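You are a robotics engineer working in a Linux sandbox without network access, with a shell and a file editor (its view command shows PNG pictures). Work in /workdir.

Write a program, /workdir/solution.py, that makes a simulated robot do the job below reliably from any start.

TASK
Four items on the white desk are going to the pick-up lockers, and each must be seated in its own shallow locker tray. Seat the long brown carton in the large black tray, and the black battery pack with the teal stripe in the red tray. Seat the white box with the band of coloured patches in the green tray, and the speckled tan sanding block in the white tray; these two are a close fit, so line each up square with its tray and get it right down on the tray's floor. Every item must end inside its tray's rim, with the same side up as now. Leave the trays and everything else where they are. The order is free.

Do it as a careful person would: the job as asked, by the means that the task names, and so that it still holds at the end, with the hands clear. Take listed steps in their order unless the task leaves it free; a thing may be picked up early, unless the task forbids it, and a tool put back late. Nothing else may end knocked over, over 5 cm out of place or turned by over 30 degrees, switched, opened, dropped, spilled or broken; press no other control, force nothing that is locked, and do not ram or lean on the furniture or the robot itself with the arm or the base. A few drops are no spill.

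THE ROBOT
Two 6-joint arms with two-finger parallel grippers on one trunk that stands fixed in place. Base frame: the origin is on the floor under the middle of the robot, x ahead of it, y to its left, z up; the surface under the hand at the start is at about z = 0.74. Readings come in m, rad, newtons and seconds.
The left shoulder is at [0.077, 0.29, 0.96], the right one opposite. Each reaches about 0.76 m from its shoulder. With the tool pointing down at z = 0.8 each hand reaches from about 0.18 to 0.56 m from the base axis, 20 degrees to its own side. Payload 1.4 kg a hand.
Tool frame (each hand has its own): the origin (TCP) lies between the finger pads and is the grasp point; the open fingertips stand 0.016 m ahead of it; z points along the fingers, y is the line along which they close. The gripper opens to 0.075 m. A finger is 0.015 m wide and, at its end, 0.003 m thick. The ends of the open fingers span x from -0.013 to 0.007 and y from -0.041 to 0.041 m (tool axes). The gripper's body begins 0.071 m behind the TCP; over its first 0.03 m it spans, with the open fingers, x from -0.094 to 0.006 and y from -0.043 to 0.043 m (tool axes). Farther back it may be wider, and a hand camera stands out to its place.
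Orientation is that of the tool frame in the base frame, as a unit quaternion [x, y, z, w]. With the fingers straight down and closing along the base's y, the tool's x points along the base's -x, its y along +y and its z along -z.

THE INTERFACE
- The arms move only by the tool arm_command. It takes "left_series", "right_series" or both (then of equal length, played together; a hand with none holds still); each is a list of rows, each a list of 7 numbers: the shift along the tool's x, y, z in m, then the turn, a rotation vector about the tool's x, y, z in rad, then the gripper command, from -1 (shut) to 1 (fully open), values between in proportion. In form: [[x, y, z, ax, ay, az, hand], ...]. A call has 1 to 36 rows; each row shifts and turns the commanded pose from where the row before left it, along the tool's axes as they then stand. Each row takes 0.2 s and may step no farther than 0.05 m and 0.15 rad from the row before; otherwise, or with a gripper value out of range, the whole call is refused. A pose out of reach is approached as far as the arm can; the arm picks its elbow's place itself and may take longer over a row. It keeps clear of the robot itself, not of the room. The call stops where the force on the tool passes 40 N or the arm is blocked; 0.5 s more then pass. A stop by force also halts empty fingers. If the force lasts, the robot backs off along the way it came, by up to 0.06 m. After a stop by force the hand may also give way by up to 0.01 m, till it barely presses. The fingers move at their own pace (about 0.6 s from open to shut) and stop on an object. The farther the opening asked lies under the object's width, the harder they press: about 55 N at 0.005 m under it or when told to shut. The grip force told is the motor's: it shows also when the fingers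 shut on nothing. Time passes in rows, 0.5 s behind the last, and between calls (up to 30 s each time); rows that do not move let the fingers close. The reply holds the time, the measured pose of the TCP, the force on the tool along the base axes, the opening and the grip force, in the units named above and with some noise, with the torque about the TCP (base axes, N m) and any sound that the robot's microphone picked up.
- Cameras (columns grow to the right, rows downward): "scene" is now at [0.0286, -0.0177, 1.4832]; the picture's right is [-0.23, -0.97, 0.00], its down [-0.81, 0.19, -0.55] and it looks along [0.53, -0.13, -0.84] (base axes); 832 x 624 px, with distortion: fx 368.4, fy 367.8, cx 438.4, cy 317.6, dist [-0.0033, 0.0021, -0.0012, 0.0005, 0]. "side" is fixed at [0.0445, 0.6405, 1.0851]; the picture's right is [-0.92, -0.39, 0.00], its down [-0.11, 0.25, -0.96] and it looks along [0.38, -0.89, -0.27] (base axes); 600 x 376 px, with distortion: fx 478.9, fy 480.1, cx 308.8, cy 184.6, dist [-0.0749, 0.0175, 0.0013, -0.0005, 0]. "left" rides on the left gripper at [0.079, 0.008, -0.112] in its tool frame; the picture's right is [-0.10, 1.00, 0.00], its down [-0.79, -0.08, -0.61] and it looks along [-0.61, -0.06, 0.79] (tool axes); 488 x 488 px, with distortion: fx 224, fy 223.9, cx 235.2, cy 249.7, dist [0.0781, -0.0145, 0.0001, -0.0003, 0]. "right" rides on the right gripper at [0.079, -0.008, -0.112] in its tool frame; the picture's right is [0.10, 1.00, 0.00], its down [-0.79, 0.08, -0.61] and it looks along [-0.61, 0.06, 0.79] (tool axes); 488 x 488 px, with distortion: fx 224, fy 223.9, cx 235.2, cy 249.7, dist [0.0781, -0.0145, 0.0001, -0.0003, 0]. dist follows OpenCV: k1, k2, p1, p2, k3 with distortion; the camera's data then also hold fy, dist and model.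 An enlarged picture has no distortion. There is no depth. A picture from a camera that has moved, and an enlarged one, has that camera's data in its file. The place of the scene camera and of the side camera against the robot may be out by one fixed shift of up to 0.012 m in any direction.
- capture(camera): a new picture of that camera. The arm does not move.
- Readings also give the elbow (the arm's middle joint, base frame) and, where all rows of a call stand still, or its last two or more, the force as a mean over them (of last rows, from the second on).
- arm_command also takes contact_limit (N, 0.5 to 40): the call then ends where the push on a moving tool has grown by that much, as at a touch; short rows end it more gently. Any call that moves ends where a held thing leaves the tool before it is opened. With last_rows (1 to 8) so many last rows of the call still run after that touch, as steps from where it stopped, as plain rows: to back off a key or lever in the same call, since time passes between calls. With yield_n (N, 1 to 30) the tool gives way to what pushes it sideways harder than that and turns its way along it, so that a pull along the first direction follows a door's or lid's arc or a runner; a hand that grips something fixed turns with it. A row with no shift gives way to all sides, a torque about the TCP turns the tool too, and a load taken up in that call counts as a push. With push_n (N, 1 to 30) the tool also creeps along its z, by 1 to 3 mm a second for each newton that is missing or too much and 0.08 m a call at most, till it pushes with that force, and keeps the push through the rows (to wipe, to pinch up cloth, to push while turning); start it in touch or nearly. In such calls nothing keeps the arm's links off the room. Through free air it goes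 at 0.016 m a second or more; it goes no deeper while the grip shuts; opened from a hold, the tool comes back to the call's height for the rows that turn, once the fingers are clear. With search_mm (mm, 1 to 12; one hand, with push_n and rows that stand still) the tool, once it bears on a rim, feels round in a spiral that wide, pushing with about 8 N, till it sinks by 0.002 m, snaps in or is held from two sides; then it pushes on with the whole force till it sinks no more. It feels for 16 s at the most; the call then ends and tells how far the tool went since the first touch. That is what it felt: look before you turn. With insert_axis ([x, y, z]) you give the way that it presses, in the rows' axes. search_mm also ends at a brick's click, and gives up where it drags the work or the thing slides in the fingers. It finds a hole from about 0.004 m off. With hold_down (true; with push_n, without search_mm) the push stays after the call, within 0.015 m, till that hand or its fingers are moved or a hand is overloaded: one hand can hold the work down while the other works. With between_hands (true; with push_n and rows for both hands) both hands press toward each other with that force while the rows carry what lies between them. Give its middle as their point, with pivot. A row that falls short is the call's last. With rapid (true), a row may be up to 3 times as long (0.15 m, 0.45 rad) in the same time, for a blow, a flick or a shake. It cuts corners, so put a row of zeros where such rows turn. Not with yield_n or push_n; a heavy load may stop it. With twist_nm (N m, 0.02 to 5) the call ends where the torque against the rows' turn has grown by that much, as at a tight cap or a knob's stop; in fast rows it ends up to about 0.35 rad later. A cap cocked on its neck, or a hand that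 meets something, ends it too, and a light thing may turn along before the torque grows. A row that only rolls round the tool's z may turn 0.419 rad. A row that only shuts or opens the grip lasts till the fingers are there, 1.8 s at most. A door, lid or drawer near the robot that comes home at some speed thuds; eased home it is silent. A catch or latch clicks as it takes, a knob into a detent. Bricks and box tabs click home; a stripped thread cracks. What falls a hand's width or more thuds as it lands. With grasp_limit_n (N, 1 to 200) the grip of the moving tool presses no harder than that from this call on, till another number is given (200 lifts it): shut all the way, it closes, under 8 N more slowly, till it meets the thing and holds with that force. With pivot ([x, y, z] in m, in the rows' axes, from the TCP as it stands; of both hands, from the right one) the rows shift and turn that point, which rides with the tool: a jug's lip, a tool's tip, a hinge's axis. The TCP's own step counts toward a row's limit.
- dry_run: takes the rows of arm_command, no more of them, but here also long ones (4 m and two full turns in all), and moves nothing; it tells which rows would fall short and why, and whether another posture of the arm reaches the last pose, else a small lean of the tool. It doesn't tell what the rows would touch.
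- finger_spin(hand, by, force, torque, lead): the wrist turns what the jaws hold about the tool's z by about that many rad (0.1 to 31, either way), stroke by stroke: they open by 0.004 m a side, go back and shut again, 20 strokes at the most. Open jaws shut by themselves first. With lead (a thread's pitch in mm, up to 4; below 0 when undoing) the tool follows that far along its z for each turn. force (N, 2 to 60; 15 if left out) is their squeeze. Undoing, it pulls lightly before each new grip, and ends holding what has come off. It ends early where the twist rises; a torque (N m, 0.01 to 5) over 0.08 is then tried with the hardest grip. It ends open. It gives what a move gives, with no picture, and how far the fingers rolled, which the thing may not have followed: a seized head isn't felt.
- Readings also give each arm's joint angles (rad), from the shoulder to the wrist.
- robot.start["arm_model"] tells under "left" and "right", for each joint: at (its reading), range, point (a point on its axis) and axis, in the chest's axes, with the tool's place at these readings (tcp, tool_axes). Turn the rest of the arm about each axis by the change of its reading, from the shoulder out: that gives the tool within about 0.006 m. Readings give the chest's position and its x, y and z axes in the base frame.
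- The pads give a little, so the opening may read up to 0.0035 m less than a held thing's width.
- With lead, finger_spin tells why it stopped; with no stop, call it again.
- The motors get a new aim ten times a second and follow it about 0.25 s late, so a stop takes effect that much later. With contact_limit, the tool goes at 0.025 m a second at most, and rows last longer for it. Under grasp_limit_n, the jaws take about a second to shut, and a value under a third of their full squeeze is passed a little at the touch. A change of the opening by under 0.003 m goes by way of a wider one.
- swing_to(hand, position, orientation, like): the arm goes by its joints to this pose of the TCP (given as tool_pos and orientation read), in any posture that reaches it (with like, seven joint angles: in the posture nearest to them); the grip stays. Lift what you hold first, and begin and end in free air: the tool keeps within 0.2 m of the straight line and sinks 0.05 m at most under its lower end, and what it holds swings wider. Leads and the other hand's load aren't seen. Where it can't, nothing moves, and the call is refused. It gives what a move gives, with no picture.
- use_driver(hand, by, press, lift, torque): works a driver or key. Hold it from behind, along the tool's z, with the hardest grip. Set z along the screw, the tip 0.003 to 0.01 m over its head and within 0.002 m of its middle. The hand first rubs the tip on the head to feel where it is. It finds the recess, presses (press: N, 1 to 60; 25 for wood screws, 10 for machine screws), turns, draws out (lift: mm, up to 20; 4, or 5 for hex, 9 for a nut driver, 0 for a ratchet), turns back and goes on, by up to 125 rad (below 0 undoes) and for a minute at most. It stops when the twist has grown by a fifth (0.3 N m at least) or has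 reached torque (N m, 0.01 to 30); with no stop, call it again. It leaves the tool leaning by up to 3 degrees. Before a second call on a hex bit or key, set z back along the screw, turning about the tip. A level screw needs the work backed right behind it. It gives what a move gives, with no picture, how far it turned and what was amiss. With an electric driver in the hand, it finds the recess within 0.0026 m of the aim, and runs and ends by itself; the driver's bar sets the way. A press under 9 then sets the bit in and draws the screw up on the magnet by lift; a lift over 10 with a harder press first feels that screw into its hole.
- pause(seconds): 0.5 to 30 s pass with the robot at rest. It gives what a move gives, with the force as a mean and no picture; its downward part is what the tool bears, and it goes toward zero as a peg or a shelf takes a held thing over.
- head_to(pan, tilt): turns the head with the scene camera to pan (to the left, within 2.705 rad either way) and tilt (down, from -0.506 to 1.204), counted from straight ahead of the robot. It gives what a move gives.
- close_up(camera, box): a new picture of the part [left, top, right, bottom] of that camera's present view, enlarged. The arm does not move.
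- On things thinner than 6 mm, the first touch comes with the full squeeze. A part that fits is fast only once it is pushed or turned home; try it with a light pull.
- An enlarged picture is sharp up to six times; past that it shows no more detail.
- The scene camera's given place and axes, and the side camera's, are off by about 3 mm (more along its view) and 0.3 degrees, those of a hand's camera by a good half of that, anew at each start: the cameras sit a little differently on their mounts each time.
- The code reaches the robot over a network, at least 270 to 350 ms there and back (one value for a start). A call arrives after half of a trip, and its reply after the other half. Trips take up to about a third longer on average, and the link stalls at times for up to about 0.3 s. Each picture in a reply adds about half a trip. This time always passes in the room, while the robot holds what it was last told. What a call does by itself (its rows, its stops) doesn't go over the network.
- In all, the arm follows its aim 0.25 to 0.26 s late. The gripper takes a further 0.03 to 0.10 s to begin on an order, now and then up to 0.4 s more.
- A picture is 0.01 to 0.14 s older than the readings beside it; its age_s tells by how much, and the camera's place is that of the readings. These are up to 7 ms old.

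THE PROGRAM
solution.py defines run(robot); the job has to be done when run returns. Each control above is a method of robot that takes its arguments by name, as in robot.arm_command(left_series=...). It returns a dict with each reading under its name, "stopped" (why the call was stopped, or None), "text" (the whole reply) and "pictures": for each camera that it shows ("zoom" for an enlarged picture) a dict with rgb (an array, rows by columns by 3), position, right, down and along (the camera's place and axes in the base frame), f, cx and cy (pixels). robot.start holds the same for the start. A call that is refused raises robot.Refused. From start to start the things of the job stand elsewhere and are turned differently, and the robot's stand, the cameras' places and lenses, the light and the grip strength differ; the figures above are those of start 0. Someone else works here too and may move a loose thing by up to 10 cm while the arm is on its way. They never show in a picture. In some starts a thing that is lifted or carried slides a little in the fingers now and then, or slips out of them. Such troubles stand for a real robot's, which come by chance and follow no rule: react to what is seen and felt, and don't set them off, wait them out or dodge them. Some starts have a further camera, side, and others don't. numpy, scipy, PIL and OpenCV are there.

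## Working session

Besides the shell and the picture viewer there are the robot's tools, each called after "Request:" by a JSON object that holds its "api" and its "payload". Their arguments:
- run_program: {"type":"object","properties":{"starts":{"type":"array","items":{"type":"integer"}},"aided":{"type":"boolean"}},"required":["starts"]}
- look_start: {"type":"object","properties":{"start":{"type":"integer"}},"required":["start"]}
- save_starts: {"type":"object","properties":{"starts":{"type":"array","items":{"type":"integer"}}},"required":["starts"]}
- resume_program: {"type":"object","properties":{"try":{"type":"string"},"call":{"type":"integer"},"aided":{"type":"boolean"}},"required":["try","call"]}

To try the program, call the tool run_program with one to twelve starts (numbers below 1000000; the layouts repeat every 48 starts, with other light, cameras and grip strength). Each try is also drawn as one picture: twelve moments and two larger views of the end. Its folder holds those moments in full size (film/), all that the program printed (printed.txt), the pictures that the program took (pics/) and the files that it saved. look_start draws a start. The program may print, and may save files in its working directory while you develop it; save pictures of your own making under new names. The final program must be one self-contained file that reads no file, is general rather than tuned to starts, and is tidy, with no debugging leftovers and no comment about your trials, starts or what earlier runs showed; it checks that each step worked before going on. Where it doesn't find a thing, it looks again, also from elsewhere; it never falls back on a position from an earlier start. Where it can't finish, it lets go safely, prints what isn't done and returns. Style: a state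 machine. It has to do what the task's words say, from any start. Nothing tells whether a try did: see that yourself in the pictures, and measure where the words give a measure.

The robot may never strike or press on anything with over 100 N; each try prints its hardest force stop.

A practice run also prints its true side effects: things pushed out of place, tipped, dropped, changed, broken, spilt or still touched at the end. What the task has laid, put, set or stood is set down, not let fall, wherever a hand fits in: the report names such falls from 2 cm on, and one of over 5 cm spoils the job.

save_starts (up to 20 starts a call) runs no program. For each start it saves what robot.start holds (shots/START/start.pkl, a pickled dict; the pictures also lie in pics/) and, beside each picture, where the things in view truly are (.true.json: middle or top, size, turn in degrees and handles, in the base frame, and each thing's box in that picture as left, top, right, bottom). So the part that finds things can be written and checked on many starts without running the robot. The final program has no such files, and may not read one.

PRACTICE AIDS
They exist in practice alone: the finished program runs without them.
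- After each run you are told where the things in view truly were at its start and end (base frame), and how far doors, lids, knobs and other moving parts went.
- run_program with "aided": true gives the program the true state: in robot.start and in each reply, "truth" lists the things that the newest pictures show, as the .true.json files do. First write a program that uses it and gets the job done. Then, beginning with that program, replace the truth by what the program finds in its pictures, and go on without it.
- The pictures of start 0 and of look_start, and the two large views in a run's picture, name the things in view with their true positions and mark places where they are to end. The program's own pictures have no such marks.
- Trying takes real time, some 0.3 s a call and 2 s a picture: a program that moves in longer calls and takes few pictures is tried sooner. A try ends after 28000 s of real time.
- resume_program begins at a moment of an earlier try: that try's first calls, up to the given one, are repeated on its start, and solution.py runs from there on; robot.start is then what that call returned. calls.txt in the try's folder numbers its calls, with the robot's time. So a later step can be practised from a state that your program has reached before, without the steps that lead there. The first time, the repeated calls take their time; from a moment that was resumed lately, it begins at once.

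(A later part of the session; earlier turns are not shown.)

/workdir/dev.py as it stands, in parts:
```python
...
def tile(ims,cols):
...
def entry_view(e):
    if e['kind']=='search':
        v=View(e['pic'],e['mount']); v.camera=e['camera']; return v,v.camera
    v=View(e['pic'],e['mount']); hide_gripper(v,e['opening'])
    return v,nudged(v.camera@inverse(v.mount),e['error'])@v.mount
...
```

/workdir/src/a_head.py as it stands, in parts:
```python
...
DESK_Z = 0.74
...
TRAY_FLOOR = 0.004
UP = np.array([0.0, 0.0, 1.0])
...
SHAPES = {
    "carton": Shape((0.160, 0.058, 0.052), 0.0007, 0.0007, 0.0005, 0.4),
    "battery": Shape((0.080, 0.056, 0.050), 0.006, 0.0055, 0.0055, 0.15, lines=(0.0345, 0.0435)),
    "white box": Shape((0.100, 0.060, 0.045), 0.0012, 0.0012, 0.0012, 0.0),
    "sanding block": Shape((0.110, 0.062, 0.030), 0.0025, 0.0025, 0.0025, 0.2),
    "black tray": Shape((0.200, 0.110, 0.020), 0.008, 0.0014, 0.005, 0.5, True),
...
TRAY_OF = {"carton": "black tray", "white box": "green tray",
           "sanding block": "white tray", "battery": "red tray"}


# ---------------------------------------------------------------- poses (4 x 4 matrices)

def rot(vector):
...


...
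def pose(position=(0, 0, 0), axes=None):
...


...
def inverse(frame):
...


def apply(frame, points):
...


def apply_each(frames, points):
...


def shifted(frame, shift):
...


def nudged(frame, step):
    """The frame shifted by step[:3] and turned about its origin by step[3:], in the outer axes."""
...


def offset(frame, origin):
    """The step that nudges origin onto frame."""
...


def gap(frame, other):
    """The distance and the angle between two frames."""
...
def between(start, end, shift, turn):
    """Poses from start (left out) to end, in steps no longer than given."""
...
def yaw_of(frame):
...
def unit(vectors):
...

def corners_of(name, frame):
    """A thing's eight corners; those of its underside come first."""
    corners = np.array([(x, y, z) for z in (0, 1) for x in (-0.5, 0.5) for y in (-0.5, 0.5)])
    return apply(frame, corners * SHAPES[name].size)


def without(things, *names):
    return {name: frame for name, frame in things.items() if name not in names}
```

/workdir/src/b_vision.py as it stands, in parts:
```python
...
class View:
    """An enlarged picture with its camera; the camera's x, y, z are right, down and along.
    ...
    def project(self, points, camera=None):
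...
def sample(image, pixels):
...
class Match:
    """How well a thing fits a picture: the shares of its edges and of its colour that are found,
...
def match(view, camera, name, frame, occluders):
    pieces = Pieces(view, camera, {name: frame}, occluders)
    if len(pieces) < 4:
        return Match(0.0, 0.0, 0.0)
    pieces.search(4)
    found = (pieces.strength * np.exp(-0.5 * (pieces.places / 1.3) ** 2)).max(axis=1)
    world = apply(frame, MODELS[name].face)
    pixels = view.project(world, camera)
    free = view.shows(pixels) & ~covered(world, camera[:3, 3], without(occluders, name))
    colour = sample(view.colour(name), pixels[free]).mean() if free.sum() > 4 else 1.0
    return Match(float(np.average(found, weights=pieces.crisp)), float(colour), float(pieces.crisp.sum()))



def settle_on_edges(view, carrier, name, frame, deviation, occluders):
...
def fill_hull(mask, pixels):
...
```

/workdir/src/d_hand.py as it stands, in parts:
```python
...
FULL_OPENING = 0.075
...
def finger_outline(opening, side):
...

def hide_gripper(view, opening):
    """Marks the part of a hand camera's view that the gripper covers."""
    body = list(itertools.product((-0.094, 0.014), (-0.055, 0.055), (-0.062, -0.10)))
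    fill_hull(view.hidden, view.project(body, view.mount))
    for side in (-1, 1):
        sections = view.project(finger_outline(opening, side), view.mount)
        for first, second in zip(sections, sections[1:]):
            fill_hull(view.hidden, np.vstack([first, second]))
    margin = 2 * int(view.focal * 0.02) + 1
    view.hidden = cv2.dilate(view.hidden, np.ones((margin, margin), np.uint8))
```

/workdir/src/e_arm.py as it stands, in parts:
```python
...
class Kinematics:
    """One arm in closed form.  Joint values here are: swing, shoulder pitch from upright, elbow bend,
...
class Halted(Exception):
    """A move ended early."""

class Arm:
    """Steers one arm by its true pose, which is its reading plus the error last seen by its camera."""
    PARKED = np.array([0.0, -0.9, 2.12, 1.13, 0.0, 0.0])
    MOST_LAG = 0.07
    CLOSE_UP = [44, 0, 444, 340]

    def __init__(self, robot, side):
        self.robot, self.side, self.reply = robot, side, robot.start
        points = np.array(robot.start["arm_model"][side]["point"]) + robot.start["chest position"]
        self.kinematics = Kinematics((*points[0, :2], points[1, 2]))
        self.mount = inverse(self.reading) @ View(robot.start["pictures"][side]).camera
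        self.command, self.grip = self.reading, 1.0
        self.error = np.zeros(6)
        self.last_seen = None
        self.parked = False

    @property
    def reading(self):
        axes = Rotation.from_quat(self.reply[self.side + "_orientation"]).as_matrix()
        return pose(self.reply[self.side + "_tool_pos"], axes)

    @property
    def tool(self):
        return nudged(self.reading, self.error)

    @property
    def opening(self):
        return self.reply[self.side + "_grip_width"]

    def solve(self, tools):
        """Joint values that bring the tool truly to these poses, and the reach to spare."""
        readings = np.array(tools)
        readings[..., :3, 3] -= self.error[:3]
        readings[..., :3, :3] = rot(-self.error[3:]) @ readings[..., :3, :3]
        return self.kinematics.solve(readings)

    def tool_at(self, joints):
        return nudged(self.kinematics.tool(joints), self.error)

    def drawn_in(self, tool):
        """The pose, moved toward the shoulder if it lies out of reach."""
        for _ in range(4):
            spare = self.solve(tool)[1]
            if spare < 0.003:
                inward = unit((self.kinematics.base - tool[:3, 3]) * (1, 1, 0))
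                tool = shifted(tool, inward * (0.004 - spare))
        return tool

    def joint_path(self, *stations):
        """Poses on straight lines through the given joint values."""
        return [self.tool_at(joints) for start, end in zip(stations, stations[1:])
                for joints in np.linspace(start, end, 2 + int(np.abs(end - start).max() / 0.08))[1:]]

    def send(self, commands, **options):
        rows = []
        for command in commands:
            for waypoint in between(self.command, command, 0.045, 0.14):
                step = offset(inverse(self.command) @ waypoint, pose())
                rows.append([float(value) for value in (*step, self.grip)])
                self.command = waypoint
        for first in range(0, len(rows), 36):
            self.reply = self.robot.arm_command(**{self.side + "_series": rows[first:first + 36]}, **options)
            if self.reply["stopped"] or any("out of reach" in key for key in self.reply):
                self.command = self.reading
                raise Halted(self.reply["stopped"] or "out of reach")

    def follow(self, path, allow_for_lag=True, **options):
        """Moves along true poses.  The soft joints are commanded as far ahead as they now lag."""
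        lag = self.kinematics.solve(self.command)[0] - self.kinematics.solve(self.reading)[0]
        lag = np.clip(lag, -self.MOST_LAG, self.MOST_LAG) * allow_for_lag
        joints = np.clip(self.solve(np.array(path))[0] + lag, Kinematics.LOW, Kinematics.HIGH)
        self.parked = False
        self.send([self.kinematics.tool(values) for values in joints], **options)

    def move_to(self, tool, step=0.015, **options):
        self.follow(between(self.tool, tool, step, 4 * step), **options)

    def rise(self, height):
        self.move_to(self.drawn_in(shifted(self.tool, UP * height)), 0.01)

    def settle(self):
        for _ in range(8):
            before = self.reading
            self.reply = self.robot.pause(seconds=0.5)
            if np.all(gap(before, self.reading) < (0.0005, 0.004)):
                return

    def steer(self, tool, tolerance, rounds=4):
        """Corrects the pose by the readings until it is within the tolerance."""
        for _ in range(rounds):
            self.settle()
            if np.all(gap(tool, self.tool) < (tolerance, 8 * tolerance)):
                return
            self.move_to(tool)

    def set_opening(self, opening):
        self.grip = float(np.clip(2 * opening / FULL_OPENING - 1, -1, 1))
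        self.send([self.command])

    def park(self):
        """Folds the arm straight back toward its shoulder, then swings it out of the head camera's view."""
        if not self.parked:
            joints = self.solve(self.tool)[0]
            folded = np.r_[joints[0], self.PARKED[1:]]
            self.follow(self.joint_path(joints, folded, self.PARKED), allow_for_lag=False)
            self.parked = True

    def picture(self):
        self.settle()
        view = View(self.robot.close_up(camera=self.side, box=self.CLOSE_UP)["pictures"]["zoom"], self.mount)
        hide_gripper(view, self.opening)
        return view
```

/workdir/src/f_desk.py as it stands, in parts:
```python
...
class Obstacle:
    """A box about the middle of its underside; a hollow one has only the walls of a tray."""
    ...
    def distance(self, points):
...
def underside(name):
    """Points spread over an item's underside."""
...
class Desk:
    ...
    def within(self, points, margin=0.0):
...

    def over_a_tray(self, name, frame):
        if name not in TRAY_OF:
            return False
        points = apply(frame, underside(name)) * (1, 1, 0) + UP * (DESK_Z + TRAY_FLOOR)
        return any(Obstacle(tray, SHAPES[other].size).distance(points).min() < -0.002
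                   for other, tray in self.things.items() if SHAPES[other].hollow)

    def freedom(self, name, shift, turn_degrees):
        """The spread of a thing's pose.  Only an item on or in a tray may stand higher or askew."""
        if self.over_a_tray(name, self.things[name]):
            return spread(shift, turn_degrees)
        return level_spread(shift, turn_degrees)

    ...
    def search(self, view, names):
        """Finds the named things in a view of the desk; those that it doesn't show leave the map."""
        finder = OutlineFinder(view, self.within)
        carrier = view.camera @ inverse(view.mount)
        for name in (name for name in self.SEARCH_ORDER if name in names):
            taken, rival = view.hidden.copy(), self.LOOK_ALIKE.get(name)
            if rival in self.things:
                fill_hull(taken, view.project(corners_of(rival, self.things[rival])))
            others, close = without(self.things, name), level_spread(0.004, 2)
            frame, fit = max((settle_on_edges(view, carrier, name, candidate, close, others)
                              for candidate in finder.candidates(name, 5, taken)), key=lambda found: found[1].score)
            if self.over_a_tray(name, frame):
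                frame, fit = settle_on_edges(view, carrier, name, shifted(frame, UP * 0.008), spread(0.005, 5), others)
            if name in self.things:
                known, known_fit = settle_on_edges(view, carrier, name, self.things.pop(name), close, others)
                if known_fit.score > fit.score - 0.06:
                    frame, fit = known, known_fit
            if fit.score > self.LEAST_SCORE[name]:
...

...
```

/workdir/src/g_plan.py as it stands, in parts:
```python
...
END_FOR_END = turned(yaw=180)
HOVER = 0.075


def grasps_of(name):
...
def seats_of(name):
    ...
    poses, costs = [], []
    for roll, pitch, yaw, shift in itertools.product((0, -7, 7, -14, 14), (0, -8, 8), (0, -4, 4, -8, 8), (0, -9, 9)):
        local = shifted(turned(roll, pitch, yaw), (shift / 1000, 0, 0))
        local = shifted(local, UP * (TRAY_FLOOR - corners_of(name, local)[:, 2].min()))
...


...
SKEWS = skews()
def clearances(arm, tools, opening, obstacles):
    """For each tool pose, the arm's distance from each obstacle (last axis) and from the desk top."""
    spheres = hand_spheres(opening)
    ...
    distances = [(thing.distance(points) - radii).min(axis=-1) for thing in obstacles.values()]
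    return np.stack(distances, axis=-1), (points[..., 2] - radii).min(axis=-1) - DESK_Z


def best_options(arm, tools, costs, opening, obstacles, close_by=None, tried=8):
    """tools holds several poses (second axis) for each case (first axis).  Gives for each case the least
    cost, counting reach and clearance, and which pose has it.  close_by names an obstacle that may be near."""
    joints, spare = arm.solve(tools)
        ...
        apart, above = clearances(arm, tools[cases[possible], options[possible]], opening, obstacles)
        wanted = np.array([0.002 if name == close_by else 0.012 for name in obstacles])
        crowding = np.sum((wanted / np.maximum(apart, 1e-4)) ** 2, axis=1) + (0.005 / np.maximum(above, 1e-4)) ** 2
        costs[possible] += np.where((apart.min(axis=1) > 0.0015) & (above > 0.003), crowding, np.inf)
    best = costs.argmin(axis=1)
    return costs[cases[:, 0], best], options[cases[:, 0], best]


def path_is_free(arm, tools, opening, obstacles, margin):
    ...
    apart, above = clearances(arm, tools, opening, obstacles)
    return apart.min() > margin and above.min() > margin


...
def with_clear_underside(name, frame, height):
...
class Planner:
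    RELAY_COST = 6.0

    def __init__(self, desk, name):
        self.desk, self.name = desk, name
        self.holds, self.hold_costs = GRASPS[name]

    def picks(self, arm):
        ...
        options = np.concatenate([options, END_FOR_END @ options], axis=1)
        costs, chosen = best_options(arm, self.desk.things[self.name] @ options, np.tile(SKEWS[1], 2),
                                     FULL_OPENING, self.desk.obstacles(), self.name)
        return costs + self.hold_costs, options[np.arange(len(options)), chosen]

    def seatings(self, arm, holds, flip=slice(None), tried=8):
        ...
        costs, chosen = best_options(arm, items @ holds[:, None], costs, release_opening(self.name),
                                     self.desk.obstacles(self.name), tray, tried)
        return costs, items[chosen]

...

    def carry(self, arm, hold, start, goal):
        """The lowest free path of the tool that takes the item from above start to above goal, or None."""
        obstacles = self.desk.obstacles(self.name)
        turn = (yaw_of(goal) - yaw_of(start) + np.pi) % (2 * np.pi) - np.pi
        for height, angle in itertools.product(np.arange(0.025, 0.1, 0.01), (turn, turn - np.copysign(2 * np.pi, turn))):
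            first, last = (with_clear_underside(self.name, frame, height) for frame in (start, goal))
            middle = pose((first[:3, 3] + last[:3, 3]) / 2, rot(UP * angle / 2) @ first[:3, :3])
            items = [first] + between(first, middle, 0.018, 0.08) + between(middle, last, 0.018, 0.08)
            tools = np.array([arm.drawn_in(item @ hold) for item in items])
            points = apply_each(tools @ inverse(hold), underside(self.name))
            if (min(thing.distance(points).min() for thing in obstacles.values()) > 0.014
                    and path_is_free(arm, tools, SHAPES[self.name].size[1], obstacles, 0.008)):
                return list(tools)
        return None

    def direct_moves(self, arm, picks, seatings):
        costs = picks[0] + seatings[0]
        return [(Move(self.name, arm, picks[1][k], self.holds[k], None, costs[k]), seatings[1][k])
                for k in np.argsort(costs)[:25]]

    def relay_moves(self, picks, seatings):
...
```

```bash
cd /workdir && ls runs/006_start0 runs/006_start0/film | head -40; grep -n "tuck_in" runs/006_start0/out.txt | head; cat exp2.py | head -60
```

```text
runs/006_start0:
calls.txt
film
film.png
log.pkl
out.txt
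pics
printed.txt
solution.py

runs/006_start0/film:
00_0s.png
01_99s.png
02_408s.png
03_772s.png
04_1251s.png
05_1418s.png
06_1573s.png
07_1633s.png
08_1886s.png
09_1985s.png
10_2101s.png
11_2106s.png
153:[244 t=394] tuck_in sanding block
172:[289 t=450] tuck_in sanding block
414:[694 t=1086] tuck_in sanding block
433:[748 t=1154] tuck_in sanding block
642:[1128 t=1760] tuck_in sanding block

np.set_printoptions(precision=2, suppress=True, linewidth=200)
def run(robot):
    robot=_Spy(robot); job=Job(robot); job.ORDER=('carton',); job.survey()
    shown=False
    for arm in job.arms:
        sg=1 if arm.side=='left' else -1
        for y,lean,yaw,z in [(y,l,yw,0.785) for y in (-0.1,0.0,0.1,0.2,0.28) for l,yw in((0,0),(20,0),(40,0),(20,-35),(20,35))] if sg==1 else [(0,20,0,.785),(0.1,20,0,.785),(0.1,20,0,.85),(0.1,20,0,.92)]:
            T=lambda x: shifted(turned(pitch=-lean,yaw=sg*yaw)@STRAIGHT_DOWN,(x,sg*y,z))
            xs=np.arange(0.40,0.22,-0.006); last=arm.command; rows=[]
            for p in [shifted(T(.40),UP*.05)]+[T(x) for x in xs]:
                rows.append([float(v) for v in(*offset(inverse(last)@p,pose()),1)]); last=p
            r=robot._r.dry_run(**{arm.side+'_series':rows})
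            if not shown: _P({k:v for k,v in r.items() if k!='truth'}); shown=True
            import re
            m=re.search(r'row (\d+): the arm would meet[^;]*',r['text'])
            if m:
                p=T(xs[int(m.group(1))-2]); _P(arm.side,y,lean,yaw,z,'x',round(p[0,3],3),'cam',apply(p,[0.088,0,-0.123])*100,'wrist',apply(p,[-0.044,0,-0.166])*100,m.group(0)[-22:])
            else: _P(arm.side,y,lean,yaw,'free?',r['text'][:120].replace('\n',' '))
    job.choose(); job.approach(); 
    while job.descend().__name__!='grasp': job.withdraw(); job.survey(); job.choose(); job.approach()
    arm=job.move.arm
    arm.grip=-1.0
    for f in (8,12,16,20,24,28,32,36,40,45):
        arm.send([arm.command],grasp_limit_n=f); a=(arm.opening,arm.reply[arm.side+'_grip_force']); arm.settle(); _P('limit',f,a,arm.opening,arm.reply[arm.side+'_grip_force'])
        if f==12:
            K=arm.kinematics
            for d in ((0,0,25),(0,0,10),(0,0,-3),(0,0,-3),(0,0,-3),(0,0,3),(0,0,3),(0,0,3),(3,0,0),(3,0,0),(3,0,0),(-3,0,0),(-3,0,0),(-3,0,0),(0,3,0),(0,3,0),(0,3,0),(0,-3,0),(0,-3,0),(0,-3,0),(0,0,-30)):
                q0=K.solve(arm.reading)[0]; c0=K.solve(arm.command)[0]; p0=arm.reading
                arm.send(between(arm.command,shifted(arm.command,np.array(d)/1000),0.005,1)); arm.settle()
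                _P(d,'got',offset(arm.reading,p0)[:3]*1000,'dcmd',np.degrees(K.solve(arm.command)[0]-c0),'dq',np.degrees(K.solve(arm.reading)[0]-q0),'lag',np.degrees(K.solve(arm.command)[0]-K.solve(arm.reading)[0]))
```

View /workdir/start0/pics/000_scene.png

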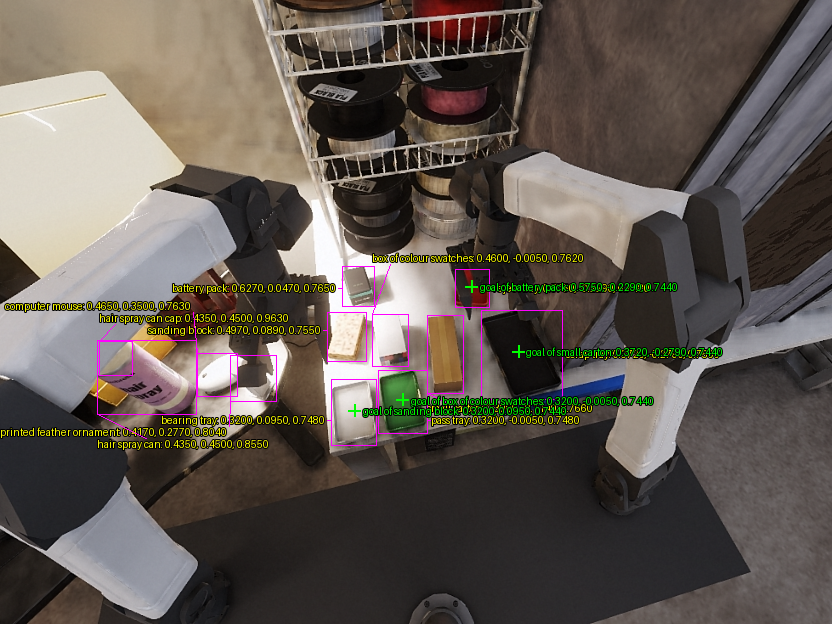

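```bash
cd /workdir && sed -n 146,200p runs/006_start0/out.txt | cut -c1-220; echo; grep -n "got" runs/007_start6/out.txt | cut -c1-220
```

```text
      lag [ 5.8 -3.5 13.5] F [0.8, 0.5, -2.3] w 0.061 hold [-0.8  1.7 32.5] d [ 0.1  1.7 -0.5]mm [ 0.1 -0.4 -0.1]d
[229 t=374] carry sanding block
[232 t=381] align sanding block
   look#40 q=0.66 err [-4.8 15.  -6.1]mm [ 2.4  3.5 -0.3]d gray:0.58/71 caon:0.80/20 whay:0.81/43
      lag [ 2.3 -2.1  3.9] F [2.6, -1.4, -0.6] w 0.061 hold [-0.5  1.6 31.8] d [ 0.3 -0.1 -0.7]mm [-0.1 -0.5  0.2]d | in tray [ 6.   0.2 39.8] yaw 0.1 h [35.4 36.  35.6 36.2] true-mine [-1.  -0.1  1.2]
   look#41 q=0.62 err [-4.9 14.7 -6. ]mm [ 2.5  3.5 -0.4]d gray:0.56/69 caon:0.79/16 whay:0.64/39
      lag [ 2.1 -1.8  0.9] F [-0.9, 0.9, 0.2] w 0.061 hold [-0.7  1.4 32.1] d [-0.2 -0.2  0.3]mm [ 0.3  0.3 -0.1]d | in tray [-0.2 -0.4 27. ] yaw 0.0 h [23.  22.6 23.5 23.1] true-mine [-0.7  0.3  2. ]
[244 t=394] tuck_in sanding block
   look#42 q=0.62 err [-4.8 16.1 -5.2]mm [ 3.4  3.7 -0.5]d gray:0.56/60 caon:0.84/14 whay:0.70/40
      lag [ 1.   0.6 -0.3] F [0.9, 0.2, 0.8] w 0.061 hold [-0.2  1.3 30.5] d [ 0.5 -0.1 -1.7]mm [ 0.5 -1.7  0.5]d | in tray [ 3.   1.7 15.3] yaw -0.4 h [ 5.9  6.2 16.4 16.7] true-mine [ 1.4 -0.6 -2.2]
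   look#43 q=0.62 err [-4.2 16.4 -5.8]mm [ 3.5  3.5 -0.4]d gray:0.54/61 caon:0.81/16 whay:0.69/46
      lag [-10.2   2.   -4.1] F [2.2, -1.5, 2.0] w 0.061 hold [ 1.1  1.5 32. ] d [1.3 0.2 1.5]mm [-0.4  2.4 -0.1]d | in tray [ 3.2  0.3 13.5] yaw -0.1 h [-0.2  0.4 18.6 19.2] true-mine [ 1.4 -1.2 -0.3]
   look#44 q=0.56 err [-2.9 14.7 -5.2]mm [ 3.4  4.2 -1. ]d gray:0.46/61 caon:0.82/14 whay:0.66/49
      lag [-5.5 -0.6 -1.6] F [-2.1, 1.4, -0.5] w 0.061 hold [ 0.9  1.6 31.9] d [-0.2  0.1 -0. ]mm [-0.7 -0.1 -0.1]d | in tray [-0.2 -1.8 15.1] yaw 0.0 h [ 5.2  5.5 16.8 17.1] true-mine [ 0.8 -1.2 -1. ]
[273 t=431] lower sanding block
   look#45 q=0.59 err [-4.5 14.8 -3.2]mm [ 3.3  4.1 -1. ]d gray:0.55/56 caon:0.80/12 whay:0.66/50
      lag [-5.8  0.8 -2.1] F [-3.2, 1.3, 0.5] w 0.061 hold [ 1.2  1.5 32. ] d [ 0.3 -0.2  0.1]mm [-0.1  0.2 -0.2]d | in tray [ 0.1 -2.2 10.1] yaw 0.1 h [4.5 4.4 7.8 7.8] true-mine [ 2.3 -1.8 -1.1]
   look#46 q=0.60 err [-4.7 14.8 -3.1]mm [ 3.3  4.1 -1. ]d gray:0.56/52 caon:0.82/10 whay:0.66/50
      lag [-5.9  0.6 -4. ] F [-0.4, 1.0, 2.3] w 0.061 hold [-0.2  1.6 32. ] d [-1.4  0.1 -0. ]mm [ 0.1 -0.8  0.2]d | in tray [ 1.  -2.2  7. ] yaw -0.0 h [2.3 2.2 3.9 3.8] true-mine [ 1.2 -0.9 -1. ]
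   look#47 q=0.59 err [-4.7 14.8 -2.7]mm [ 3.3  4.1 -1. ]d gray:0.53/52 caon:0.83/10 whay:0.66/51
      lag [-5.9  0.8 -7.2] F [-2.3, 1.2, 5.5] w 0.061 hold [-0.2  1.6 32. ] d [ 0. -0. -0.]mm [ 0.1 -0.  -0. ]d | in tray [ 1.  -2.1  6.9] yaw -0.0 h [2.3 2.1 3.6 3.4] true-mine [ 1.2 -0.9 -0.9]
[283 t=444] align sanding block
   look#48 q=0.61 err [-3.8 14.6 -3.3]mm [ 3.3  4.1 -1.1]d gray:0.57/61 caon:0.79/13 whay:0.32/48
      lag [-3.2 -2.2  4.1] F [0.3, -0.5, -3.2] w 0.061 hold [-0.8  1.4 32.2] d [-0.6 -0.2  0.3]mm [ 0.5 -0.  -0.3]d | in tray [ 0.7  0.1 19.1] yaw 0.1 h [15.1 15.1 15.  15. ] true-mine [ 0.3 -1.1 -1.1]
   look#49 q=0.60 err [-3.6 14.4 -3.4]mm [ 3.2  4.2 -1.1]d gray:0.57/71 caon:0.70/15 whay:0.48/39
      lag [-4.2 -2.   4.3] F [0.5, -1.2, -3.0] w 0.061 hold [-0.7  1.3 31.9] d [ 0.2 -0.1 -0.4]mm [-0.1 -0.2  0.1]d | in tray [ 1.  -0.3 27.5] yaw -0.1 h [23.8 23.8 23.1 23.2] true-mine [-0.1 -0.6 -1.5]
[289 t=450] tuck_in sanding block
   look#50 q=0.63 err [-2.4 16.2 -5.5]mm [ 3.5  3.6 -0.8]d gray:0.57/60 caon:0.80/17 whay:0.69/44
      lag [-7.1  1.9 -4.3] F [-0.7, 1.4, 2.0] w 0.061 hold [-0.4  1.5 31.7] d [ 0.3  0.2 -0.2]mm [ 0.1 -0.2  0. ]d | in tray [ 6.7  2.3 13.4] yaw 0.4 h [ 1.6  1.8 17.  17.2] true-mine [ 0.4 -0.3 -1.2]
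   KEY 299 left hand out of reach, approached as far as the arm can row 1 (row 1: the arm would meet the robot's body; short by 0.007 m and 0.017 rad)
[299 t=464] recover sanding block
[300 t=466] put_back sanding block
[302 t=470] align sanding block
   look#51 q=0.70 err [-6.6 11.  -4.4]mm [ 1.7  4.2 -0.4]d reay:0.66/38 bary:0.85/14 whox:0.79/32
      lag [ 3.9 -0.5  1.8] F [-5.1, 2.0, 0.3] w 0.061 hold [-0.7  1.6 32.1] d [-0.3  0.1  0.4]mm [-0.5  0.6 -0.4]d
   look#52 q=0.67 err [-7.2 11.4 -4. ]mm [ 1.5  4.3 -0.4]d reay:0.44/13 bary:0.81/22 whox:0.82/21
      lag [3.2 2.6 0.4] F [-0.4, -0.3, 1.2] w 0.061 hold [-0.5  1.6 34.9] d [ 0.2 -0.1  2.8]mm [0.9 1.3 0.6]d
   look#53 q=0.71 err [-6.1 13.4 -3.6]mm [ 1.6  4.4 -0. ]d bary:0.81/19 whox:0.82/24
      lag [ 2.6 -2.2  2.1] F [-5.0, 2.8, 0.3] w 0.061 hold [-0.8  3.  37.1] d [-0.3  1.4  2.2]mm [-0.6  2.2 -0.3]d
   look#54 q=0.69 err [-6.2 12.8 -2.8]mm [ 1.6  4.5 -0.2]d reay:0.56/10 bary:0.81/21 whox:0.80/21
      lag [ 2.6 -1.2  1.3] F [-4.7, 3.7, -0.2] w 0.061 hold [-0.7  2.7 37.1] d [ 0.1 -0.3  0. ]mm [-0.4  0.2 -0.4]d
[322 t=493] lower sanding block
   look#55 q=0.60 err [-6.8 11.9 -2.6]mm [ 1.6  4.7 -0.3]d bary:0.75/9 whox:0.77/16
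      lag [ 1.8  0.9 -0.5] F [-1.4, 0.8, 1.3] w 0.061 hold [-0.6  1.5 35. ] d [ 0.1 -1.2 -2.1]mm [ 0.6 -2.3  0.4]d
[325 t=497] release sanding block
[328 t=503] inspect sanding block
   look#56 q=0.69 err [-5.3 11.7 -3.2]mm [ 1.6  4.8 -0.5]d reay:0.59/19 bary:0.78/76 sack:0.62/55 whox:0.73/41
      lag [ 4.5 -1.  14.1] F [0.6, -0.5, -0.4] w 0.075
[331 t=505] survey 
   search#57 gray:0.62 reay:0.64 blay:0.44 caon:0.78 bary:0.75 sack:0.65 whay:0.66 whox:0.77
   seated [] unseen [] hard set()
[333 t=513] choose 
   plan sanding block left lean 20 along 0 z 32 skew 0 spare 101 cost 2.4 
[333 t=513] approach sanding block
   look#58 q=0.68 err [-5.8 12.4 -4.1]mm [ 1.9  4.4 -0.2]d reay:0.67/40 caon:0.73/9 bary:0.78/86 sack:0.57/55 whox:0.69/54

47:(0, 0, 25) got [-5.8 -3.2 14. ] dcmd [ 0.   -3.31 -1.43  4.74  0.    0.  ] dq [-0.05 -1.66 -1.16  4.66  0.05 -0.06] lag [-0.06 -0.95 -0.63  0.23 -0.03  0.02]
48:(0, 0, 10) got [0.5 0.4 9.9] dcmd [ 0.   -1.22 -0.72  1.94  0.    0.  ] dq [ 0.04 -1.02 -1.04  2.22 -0.04 -0.06] lag [-0.11 -1.15 -0.31 -0.04  0.01  0.08]
49:(0, 0, -3) got [0.7 0.7 0. ] dcmd [ 0.    0.36  0.23 -0.59  0.    0.  ] dq [ 0.05 -0.03  0.05 -0.26 -0.03  0.15] lag [-0.16 -0.76 -0.13 -0.37  0.04 -0.06]
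50:(0, 0, -3) got [1.4 0.6 0. ] dcmd [ 0.    0.37  0.22 -0.58  0.    0.  ] dq [ 0.02 -0.   -0.01 -0.35 -0.08 -0.01] lag [-0.18 -0.39  0.09 -0.61  0.12 -0.06]
51:(0, 0, -3) got [ 2.   0.9 -0.4] dcmd [ 0.    0.37  0.21 -0.58  0.    0.  ] dq [-0.09 -0.05  0.19 -0.79  0.16  0.  ] lag [-0.08  0.03  0.11 -0.4  -0.04 -0.06]
52:(0, 0, 3) got [-0.6 -0.5  0.1] dcmd [ 0.   -0.37 -0.21  0.58  0.    0.  ] dq [-0.01 -0.03  0.02  0.17 -0.04 -0.  ] lag [-0.08 -0.32 -0.12  0.01  0.   -0.06]
53:(0, 0, 3) got [-1.  -0.2  0.2] dcmd [ 0.   -0.37 -0.22  0.58  0.    0.  ] dq [ 0.08  0.04 -0.13  0.4  -0.08 -0.02] lag [-0.16 -0.72 -0.21  0.19  0.09 -0.04]
54:(0, 0, 3) got [-2.2 -1.6  0.2] dcmd [ 0.   -0.36 -0.23  0.59  0.    0.  ] dq [-0.11 -0.03  0.01  0.63  0.12 -0.08] lag [-0.05 -1.05 -0.45  0.15 -0.03  0.03]
55:(3, 0, 0) got [3.5 1.5 2.8] dcmd [-0.21  0.48 -0.79  0.28  0.03 -0.21] dq [-0.03 -0.06 -0.68  0.23 -0.04  0.05] lag [-0.23 -0.51 -0.56  0.2   0.04 -0.22]
56:(3, 0, 0) got [3.  0.8 2. ] dcmd [-0.2   0.48 -0.8   0.29  0.03 -0.2 ] dq [-0.09  0.1  -0.72  0.34 -0.01 -0.1 ] lag [-0.34 -0.13 -0.64  0.15  0.08 -0.33]
57:(3, 0, 0) got [4.7 0.4 3. ] dcmd [-0.2   0.49 -0.8   0.29  0.03 -0.2 ] dq [-0.25  0.04 -0.88  0.29  0.   -0.28] lag [-0.29  0.32 -0.57  0.15  0.11 -0.25]
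58:(-3, 0, 0) got [-0.4  0.6  0.1] dcmd [ 0.2  -0.49  0.8  -0.29 -0.03  0.2 ] dq [ 0.11 -0.02  0.01  0.02 -0.02  0.11] lag [-0.2  -0.14  0.22 -0.17  0.1  -0.16]
59:(-3, 0, 0) got [-4.7 -1.4 -2.8] dcmd [ 0.2  -0.48  0.8  -0.29 -0.03  0.2 ] dq [0.11 0.06 0.66 0.06 0.05 0.04] lag [-0.11 -0.69  0.36 -0.52  0.02  0.01]
60:(-3, 0, 0) got [-4.2 -1.3 -2.6] dcmd [ 0.21 -0.48  0.79 -0.28 -0.03  0.21] dq [ 0.13 -0.14  0.95 -0.39 -0.03  0.04] lag [-0.03 -1.02  0.2  -0.41  0.02  0.17]
61:(0, 3, 0) got [-0.8  1.8 -0.1] dcmd [ 0.4   0.26 -0.43  0.22 -0.06  0.4 ] dq [ 0.3   0.04 -0.04  0.04 -0.04  0.3 ] lag [ 0.07 -0.8  -0.19 -0.23 -0.    0.28]
62:(0, 3, 0) got [-0.6  2.7  0.3] dcmd [ 0.4   0.26 -0.44  0.22 -0.06  0.4 ] dq [ 0.36  0.06 -0.18  0.11  0.05  0.36] lag [ 0.11 -0.6  -0.45 -0.12 -0.12  0.31]
63:(0, 3, 0) got [0.  3.1 0.7] dcmd [ 0.4   0.27 -0.44  0.22 -0.06  0.4 ] dq [ 0.42 -0.01 -0.18 -0.01 -0.08  0.41] lag [ 0.09 -0.32 -0.71  0.12 -0.1   0.3 ]
64:(0, -3, 0) got [ 0.5 -1.  -0.1] dcmd [-0.4  -0.27  0.44 -0.22  0.06 -0.4 ] dq [-0.18 -0.    0.03 -0.04  0.02 -0.06] lag [-0.13 -0.59 -0.3  -0.06 -0.05 -0.03]
65:(0, -3, 0) got [ 0.6 -1.2  0.1] dcmd [-0.4  -0.26  0.44 -0.22  0.06 -0.4 ] dq [-0.2  -0.02  0.01 -0.01  0.03 -0.2 ] lag [-0.33 -0.83  0.13 -0.27 -0.02 -0.23]
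66:(0, -3, 0) got [-0.2 -3.4 -0.9] dcmd [-0.4  -0.26  0.43 -0.22  0.06 -0.4 ] dq [-0.43 -0.1   0.42 -0.2   0.01 -0.31] lag [-0.3  -0.99  0.14 -0.28  0.03 -0.32]
67:(0, 0, -30) got [  3.6   0.5 -21.8] dcmd [ 0.    3.84  1.91 -5.75  0.    0.  ] dq [-0.17  2.51  1.86 -5.57 -0.03 -0.12] lag [-0.14  0.35  0.19 -0.46  0.05 -0.2 ]
```

```bash
cd /workdir && cp -r src src_v1 && python - <<'EOF'
import re
def sub(path, old, new, count=1):
    s=open(path).read()
    assert old in s, (path, old[:60])
    open(path,'w').write(s.replace(old,new,count))

# ---- head
sub('src/a_head.py','''           "sanding block": "white tray", "battery": "red tray"}
''','''           "sanding block": "white tray", "battery": "red tray"}
CLOSE_FITS = ("white box", "sanding block")
SQUEEZE = {"carton": 20, "white box": 28, "sanding block": 40, "battery": 45}    # newtons
''')
sub('src/a_head.py','''1e-12)



def corners_of''','''1e-12)


def corners_of''')
sub('src/a_head.py','''if name not in names}
''','''if name not in names}

''')

# ---- vision
sub('src/b_vision.py','''    colour = sample(view.colour(name), pixels[free]).mean() if free.sum() > 4 else 1.0
    return Match(float(np.average(found, weights=pieces.crisp)), float(colour), float(pieces.crisp.sum()))


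''','''    filled = any(TRAY_OF.get(item) == name and np.linalg.norm((place - frame)[:2, 3]) < 0.03
                 for item, place in occluders.items())
    colour = sample(view.colour(name), pixels[free]).mean() if free.sum() > 4 and not filled else 1.0
    return Match(float(np.average(found, weights=pieces.crisp)), float(colour), float(pieces.crisp.sum()))

''')

# ---- hand
s=open('src/d_hand.py').read()
s=s[:s.index('def hide_gripper')]+'''def hide(view, hulls):
    """Marks the part of a hand camera's view that some convex parts of the gripper cover."""
    mask, margin = np.zeros_like(view.hidden), 2 * int(view.focal * 0.02) + 1
    for hull in hulls:
        fill_hull(mask, view.project(hull, view.mount))
    view.hidden |= cv2.dilate(mask, np.ones((margin, margin), np.uint8))


def hide_palm(view):
    hide(view, [list(itertools.product((-0.094, 0.014), (-0.055, 0.055), (-0.062, -0.10)))])


def hide_fingers(view, opening):
    outlines = [finger_outline(opening, side) for side in (-1, 1)]
    hide(view, [np.vstack(pair) for sections in outlines for pair in zip(sections, sections[1:])])
'''
open('src/d_hand.py','w').write(s)

# ---- arm
s=open('src/e_arm.py').read()
s=s[:s.index('class Arm:')]+'''class Arm:
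    """Steers one arm by its true pose, which is its reading plus the error last seen by its camera."""
    PARKED = np.array([0.0, -0.9, 2.12, 1.13, 0.0, 0.0])
    FRICTION = np.radians([0.2, 0.62, 0.42, 0.32, 0.08, 0.25])    # how far each moving joint trails its aim
    MOST_SAG = 0.05
    CLOSE_UP = [44, 0, 444, 340]

    def __init__(self, robot, side):
        self.robot, self.side, self.reply = robot, side, robot.start
        points = np.array(robot.start["arm_model"][side]["point"]) + robot.start["chest position"]
        self.kinematics = Kinematics((*points[0, :2], points[1, 2]))
        self.mount = inverse(self.reading) @ View(robot.start["pictures"][side]).camera
        self.command, self.grip = self.reading, 1.0
        self.error, self.sag = np.zeros(6), np.zeros(6)
        self.last_seen = None
        self.parked, self.settled = False, False

    @property
    def reading(self):
        axes = Rotation.from_quat(self.reply[self.side + "_orientation"]).as_matrix()
        return pose(self.reply[self.side + "_tool_pos"], axes)

    @property
    def tool(self):
        return nudged(self.reading, self.error)

    @property
    def opening(self):
        return self.reply[self.side + "_grip_width"]

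    def as_read(self, tools):
        """What the readings would be with the tool truly at these poses."""
        readings = np.array(tools)
        readings[..., :3, 3] -= self.error[:3]
        readings[..., :3, :3] = rot(-self.error[3:]) @ readings[..., :3, :3]
        return readings

    def solve(self, tools):
        """Joint values that bring the tool truly to these poses, and the reach to spare."""
        return self.kinematics.solve(self.as_read(tools))

    def drawn_in(self, tool):
        """The pose, moved toward the shoulder if it lies out of reach."""
        for _ in range(4):
            spare = self.solve(tool)[1]
            if spare < 0.003:
                inward = unit((self.kinematics.base - tool[:3, 3]) * (1, 1, 0))
                tool = shifted(tool, inward * (0.004 - spare))
        return tool

    def joint_path(self, *stations):
        """Poses on straight lines through the given joint values."""
        return [nudged(self.kinematics.tool(joints), self.error) for start, end in zip(stations, stations[1:])
                for joints in np.linspace(start, end, 2 + int(np.abs(end - start).max() / 0.08))[1:]]

    def send(self, commands, **options):
        stations = [self.command]
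        for command in commands:
            stations += between(stations[-1], command, 0.045, 0.14)
        self.settled = False
        for first in range(0, len(stations) - 1, 36):
            batch = stations[first:first + 37]
            rows = [[*offset(inverse(start) @ end, pose()).tolist(), self.grip] for start, end in zip(batch, batch[1:])]
            self.reply = self.robot.arm_command(**{self.side + "_series": rows}, **options)
            self.command = self.command @ inverse(batch[0]) @ batch[-1]
            if self.reply["stopped"]:
                self.command = self.reading
                raise Halted(self.reply["stopped"])
            if any("out of reach" in key for key in self.reply):
                self.command = self.kinematics.tool(self.kinematics.solve(self.reading)[0] + self.sag)
                if gap(self.command, batch[-1])[0] > 0.025:
                    raise Halted("out of reach")

    def follow(self, path, **options):
        """Moves along true poses.  Each soft joint is aimed ahead by its sag and by its friction."""
        self.settle()
        here = self.kinematics.solve(self.reading)[0]
        lag = self.kinematics.solve(self.command)[0] - here
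        self.sag = self.sag.clip(lag - self.FRICTION, lag + self.FRICTION).clip(-self.MOST_SAG, self.MOST_SAG)
        lead, commands = lag - self.sag, []
        for joints in self.solve(path)[0]:
            lead = np.clip(lead + self.FRICTION * (joints - here) / 0.003, -self.FRICTION, self.FRICTION)
            commands.append(self.kinematics.tool(np.clip(joints + self.sag + lead, Kinematics.LOW, Kinematics.HIGH)))
            here = joints
        self.parked = False
        self.send(commands, **options)

    def move_to(self, tool, step=0.015, **options):
        self.settle()
        self.follow(between(self.tool, self.drawn_in(tool), step, 4 * step), **options)

    def rise(self, height):
        self.move_to(shifted(self.tool, UP * height), 0.01)

    def settle(self):
        """Waits until the arm stands still."""
        for _ in range(8):
            if self.settled:
                return
            before = self.reading
            self.reply = self.robot.pause(seconds=0.5)
            self.settled = np.all(gap(before, self.reading) < (0.0005, 0.004))

    def steer(self, tool, tolerance, step=0.006, rounds=3, **options):
        """Moves to a pose, and corrects by the readings until it is within the tolerance."""
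        tool = self.drawn_in(tool)
        for _ in range(rounds):
            self.settle()
            if np.all(gap(tool, self.tool) < (tolerance, 8 * tolerance)):
                return
            self.move_to(tool, step, **options)

    def set_opening(self, opening, **options):
        self.grip = float(np.clip(2 * opening / FULL_OPENING - 1, -1, 1))
        self.send([self.command], **options)
        self.settle()

    def park(self):
        """Folds the arm straight back toward its shoulder, then swings it out of the head camera's view."""
        if not self.parked:
            self.settle()
            joints = self.solve(self.tool)[0]
            self.follow(self.joint_path(joints, np.r_[joints[0], self.PARKED[1:]], self.PARKED))
            self.parked = True

    def picture(self):
        """A view from the hand's camera, placed by the true pose of the tool."""
        self.settle()
        view = View(self.robot.close_up(camera=self.side, box=self.CLOSE_UP)["pictures"]["zoom"], self.mount)
        view.camera = self.tool @ self.mount
        hide_palm(view)
        return view
'''
open('src/e_arm.py','w').write(s)
sub('dev.py',"hide_gripper(v,e['opening'])","hide_palm(v); hide_fingers(v,e['opening'])")
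EOF
grep -n "^49\b\|^ *49[ :.]" runs/006_start0/calls.txt | cut -c1-300; sed -n 45,52p runs/006_start0/calls.txt | cut -c1-200
```

```text
49:49 98.0 s arm_command
45 90.5 s pause
46 91.6 s arm_command
47 93.0 s pause
48 94.3 s pause
49 98.0 s arm_command
50 99.3 s pause
51 100.4 s arm_command
52 104.1 s arm_command
```

```bash
cd /workdir && python - <<'EOF'
def sub(path, old, new, count=1):
    s=open(path).read()
    assert old in s, (path, old[:60])
    open(path,'w').write(s.replace(old,new,count))
sub('src/e_arm.py','''        view = View(self.robot.close_up(camera=self.side, box=self.CLOSE_UP)["pictures"]["zoom"], self.mount)
''','''        self.reply = {**self.reply, **self.robot.close_up(camera=self.side, box=self.CLOSE_UP)}
        view = View(self.reply["pictures"]["zoom"], self.mount)
''')

# ---- desk
sub('src/f_desk.py','''    def over_a_tray(self, name, frame):
        if name not in TRAY_OF:
            return False
        points = apply(frame, underside(name)) * (1, 1, 0) + UP * (DESK_Z + TRAY_FLOOR)
        return any(Obstacle(tray, SHAPES[other].size).distance(points).min() < -0.002
                   for other, tray in self.things.items() if SHAPES[other].hollow)
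''','''    def trays_under(self, name, frame):
        if name not in TRAY_OF:
            return []
        points = apply(frame, underside(name)) * (1, 1, 0) + UP * (DESK_Z + TRAY_FLOOR)
        return [other for other, tray in self.things.items()
                if SHAPES[other].hollow and Obstacle(tray, SHAPES[other].size).distance(points).min() < -0.002]
''')
sub('src/f_desk.py','if self.over_a_tray(name, self.things[name]):','if self.trays_under(name, self.things[name]):')
sub('src/f_desk.py','if self.over_a_tray(name, frame):','if self.trays_under(name, frame):')

# ---- plan
sub('src/g_plan.py','''HOVER = 0.075
''','''HOVER = 0.075
STAND = Obstacle(pose((-0.1, 0, 0)), (0.516, 2.0, 0.855))    # the robot's own table, which it keeps clear of
''')
sub('src/g_plan.py','''    for roll, pitch, yaw, shift in itertools.product((0, -7, 7, -14, 14), (0, -8, 8), (0, -4, 4, -8, 8), (0, -9, 9)):
''','''    yaws = (0,) if name in CLOSE_FITS else (0, -4, 4, -8, 8)
    for roll, pitch, yaw, shift in itertools.product((0, -7, 7, -14, 14), (0, -8, 8), yaws, (0, -9, 9)):
''')
sub('src/g_plan.py','''    """For each tool pose, the arm's distance from each obstacle (last axis) and from the desk top."""''',
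'''    """For each tool pose, the arm's distance from each obstacle (last axis), and from the desk or the stand."""''')
sub('src/g_plan.py','''    return np.stack(distances, axis=-1), (points[..., 2] - radii).min(axis=-1) - DESK_Z
''','''    to_stand = STAND.distance(apply_each(arm.as_read(tools), spheres[-1:, :3]))[..., 0] - spheres[-1, 3]
    return np.stack(distances, axis=-1), np.minimum((points[..., 2] - radii).min(axis=-1) - DESK_Z, to_stand)
''')
sub('src/g_plan.py','close_by=None, tried=8):','close_by=(), tried=8):')
sub('src/g_plan.py','close_by names an obstacle that may be near.','close_by names obstacles that may be near.')
sub('src/g_plan.py','0.002 if name == close_by else 0.012','0.002 if name in close_by else 0.012')
sub('src/g_plan.py','''        costs[possible] += np.where((apart.min(axis=1) > 0.0015) & (above > 0.003), crowding, np.inf)
''','''        costs[possible] += np.where(np.all(apart > wanted / 3, axis=1) & (above > 0.003), crowding, np.inf)
''')
sub('src/g_plan.py','''        costs, chosen = best_options(arm, self.desk.things[self.name] @ options, np.tile(SKEWS[1], 2),
                                     FULL_OPENING, self.desk.obstacles(), self.name)
''','''        item = self.desk.things[self.name]
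        obstacles = self.desk.obstacles(*self.desk.trays_under(self.name, item))
        costs, chosen = best_options(arm, item @ options, np.tile(SKEWS[1], 2), FULL_OPENING, obstacles, [self.name])
''')
sub('src/g_plan.py','''self.desk.obstacles(self.name), tray, tried)''','''self.desk.obstacles(self.name, tray), tried=tried)''')
s=open('src/g_plan.py').read()
a=s.index('    def carry(self, arm, hold, start, goal):'); b=s.index('    def direct_moves')
s=s[:a]+'''    def carry(self, arm, hold, start, goal):
        """The lowest free path of the tool that takes the item from above start to above goal, or None.
        It goes round a tall thing rather than over it."""
        obstacles, sole = self.desk.obstacles(self.name), underside(self.name)
        turn = (yaw_of(goal) - yaw_of(start) + np.pi) % (2 * np.pi) - np.pi
        aside = unit(np.cross(UP, (goal - start)[:3, 3]))
        angles = [angle for angle in (turn, turn - np.copysign(2 * np.pi, turn)) if abs(angle) < 4.2]
        for height, detour, angle in itertools.product(self.CARRY_HEIGHTS, self.DETOURS, angles):
            first, last = (with_clear_underside(self.name, frame, height) for frame in (start, goal))
            middle = pose((first + last)[:3, 3] / 2 + aside * detour, rot(UP * angle / 2) @ first[:3, :3])
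            items = np.array([first] + between(first, middle, 0.018, 0.08) + between(middle, last, 0.018, 0.08))
            tools = arm.drawn_in(items @ hold)
            points = apply_each(tools @ inverse(hold), sole)
            if (all(thing.distance(points).min() > 0.013 for thing in obstacles.values())
                    and self.desk.within(points.mean(axis=1), 0.03).all()
                    and path_is_free(arm, tools, SHAPES[self.name].size[1], obstacles, 0.006)):
                return list(tools)
        return None

'''+s[b:]
s=s.replace('''    RELAY_COST = 6.0
''','''    RELAY_COST = 6.0
    CARRY_HEIGHTS = (0.025, 0.031, 0.036, 0.046, 0.06, 0.067, 0.075, 0.09)
    DETOURS = (0.0, 0.04, -0.04, 0.08, -0.08, 0.13, -0.13)
''')
s=s.replace('''    return apart.min() > margin and above.min() > margin
''','''    return apart.min() > margin and above.min() > 0.002
''')
open('src/g_plan.py','w').write(s)

sub('src/e_arm.py','''    def drawn_in(self, tool):
        """The pose, moved toward the shoulder if it lies out of reach."""
        for _ in range(4):
            spare = self.solve(tool)[1]
            if spare < 0.003:
                inward = unit((self.kinematics.base - tool[:3, 3]) * (1, 1, 0))
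                tool = shifted(tool, inward * (0.004 - spare))
        return tool
''','''    def drawn_in(self, tools):
        """The poses, moved toward the shoulder where they lie out of reach."""
        tools = np.array(tools)
        for _ in range(4):
            excess = np.maximum(0.0035 - self.solve(tools)[1], 0)
            tools[..., :3, 3] += unit((self.kinematics.base - tools[..., :3, 3]) * (1, 1, 0)) * excess[..., None]
        return tools
''')
EOF
time python p1.py
```

```text
 0 e box: r20/0/s0/r69 c3 | block: l15/0/s0/r67 c3 | arton: r5/0/s0/r128 c3 | ttery: r50/-15/s0/r27 c5 |  2s
 1 e box: l30/-9/s0/r56 c3 | block: l15/0/s0/r71 c3 | arton: r20/0/s0/r149 c3 | ttery: l55/-15/s7/r24 c9 |  2s
 2 e box: l40/-19/s7/r33 c6 | block: l25/-10/s0/r49 c3 | arton: r10/0/s0/r104 c4 | ttery: r55/-30/s0/r16 c9 |  2s
 3 e box: l35/-19/s0/r149 c4 | block: l25/0/s0/r71 c3 | arton: r15/0/s0/r110 c2 | ttery: l55/-23/s0/r45 c7 |  2s
 4 e box: r25/0/s0/r47 c3 | block: l30/-10/s0/r50 c3 | arton: r15/0/s0/r165 c2 | ttery: l55/-23/s0/r61 c9 |  2s
 5 e box: l45/-9/s0/r41 c6 | block: l40/-10/s0/r37 c5 | arton: r15/0/s0/r158 c2 | ttery: r55/-30/s16/r14 c17 |  2s
 6 e box: r20/-9/s0/r76 c5 | block: l5/0/s0/r56 c4 | arton: r10/0/s0/r165 c2 | ttery: r50/-8/s0/r27 c5 |  2s
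 7 e box: l50/-9/s7/r87 c9 | block: l40/-21/s10/r20 c9 | arton: r10/0/s0/r119 c3 | ttery: r45/-30/s20/r15 c22 |  3s
 8 e box: l35/-9/s0/r28 c4 | block: l20/0/s0/r69 c3 | arton: r35/-15/s0/r170 c3 | ttery: l45/-8/s0/r38 c16 > r40/-8/s0/r134 c3 |  3s
 9 e box: l25/9/s0/r51 c4 | block: l20/0/s0/r53 c3 | arton: r10/0/s0/r117 c2 | ttery: r55/-23/s0/r10 c12 |  2s
10 e box: r30/-9/s0/r50 c3 | block: l20/10/s7/r23 c6 | arton: r10/0/s0/r151 c3 | ttery: l50/-23/s0/r27 c18 > r30/-8/s0/r102 c3 |  2s
11 e box: l30/-19/s0/r62 c4 | block: l30/-10/s0/r50 c4 | arton: r10/0/s0/r62 c4 | ttery: l55/-23/s7/r21 c25 > r40/8/s0/r165 c9 |  3s
12 e box: l20/0/s0/r65 c4 | block: l15/0/s0/r68 c3 | arton: r10/0/s0/r91 c3 | ttery: NONE |  2s
13 e box: l20/0/s0/r71 c3 | block: l20/0/s0/r68 c3 | arton: r0/15/s0/r122 c4 | ttery: r40/-8/s0/r30 c4 |  2s
14 e box: l25/0/s0/r78 c2 | block: l30/-10/s0/r51 c4 | arton: r10/0/s0/r147 c4 | ttery: l55/-30/s0/r77 c8 |  2s
15 e box: r15/0/s0/r51 c3 | block: l15/0/s0/r104 c2 | arton: r30/0/s0/r232 c5 | ttery: r45/-8/s7/r20 c11 |  3s
16 e box: l25/-9/s0/r78 c5 | block: l10/0/s0/r62 c3 | arton: r0/15/s0/r86 c4 | ttery: l55/-23/s7/r18 c20 > r45/-8/s0/r100 c5 |  3s
17 e box: l30/-9/s0/r65 c3 | block: l20/0/s0/r69 c2 | arton: r10/0/s0/r140 c2 | ttery: l55/-30/s0/r90 c18 |  2s
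18 e box: r5/0/s0/r35 c3 | block: l20/0/s0/r99 c2 | arton: r25/-15/s0/r242 c4 | ttery: r50/-15/s16/r18 c12 |  3s
19 e box: r20/0/s0/r56 c3 | block: l-15/0/s10/r9 c12 | arton: r0/15/s0/r127 c3 | ttery: r55/-15/s10/r19 c19 > r30/-8/s0/r71 c3 |  3s
real	0m46.875s
user	0m45.695s
sys	0m1.276s
```

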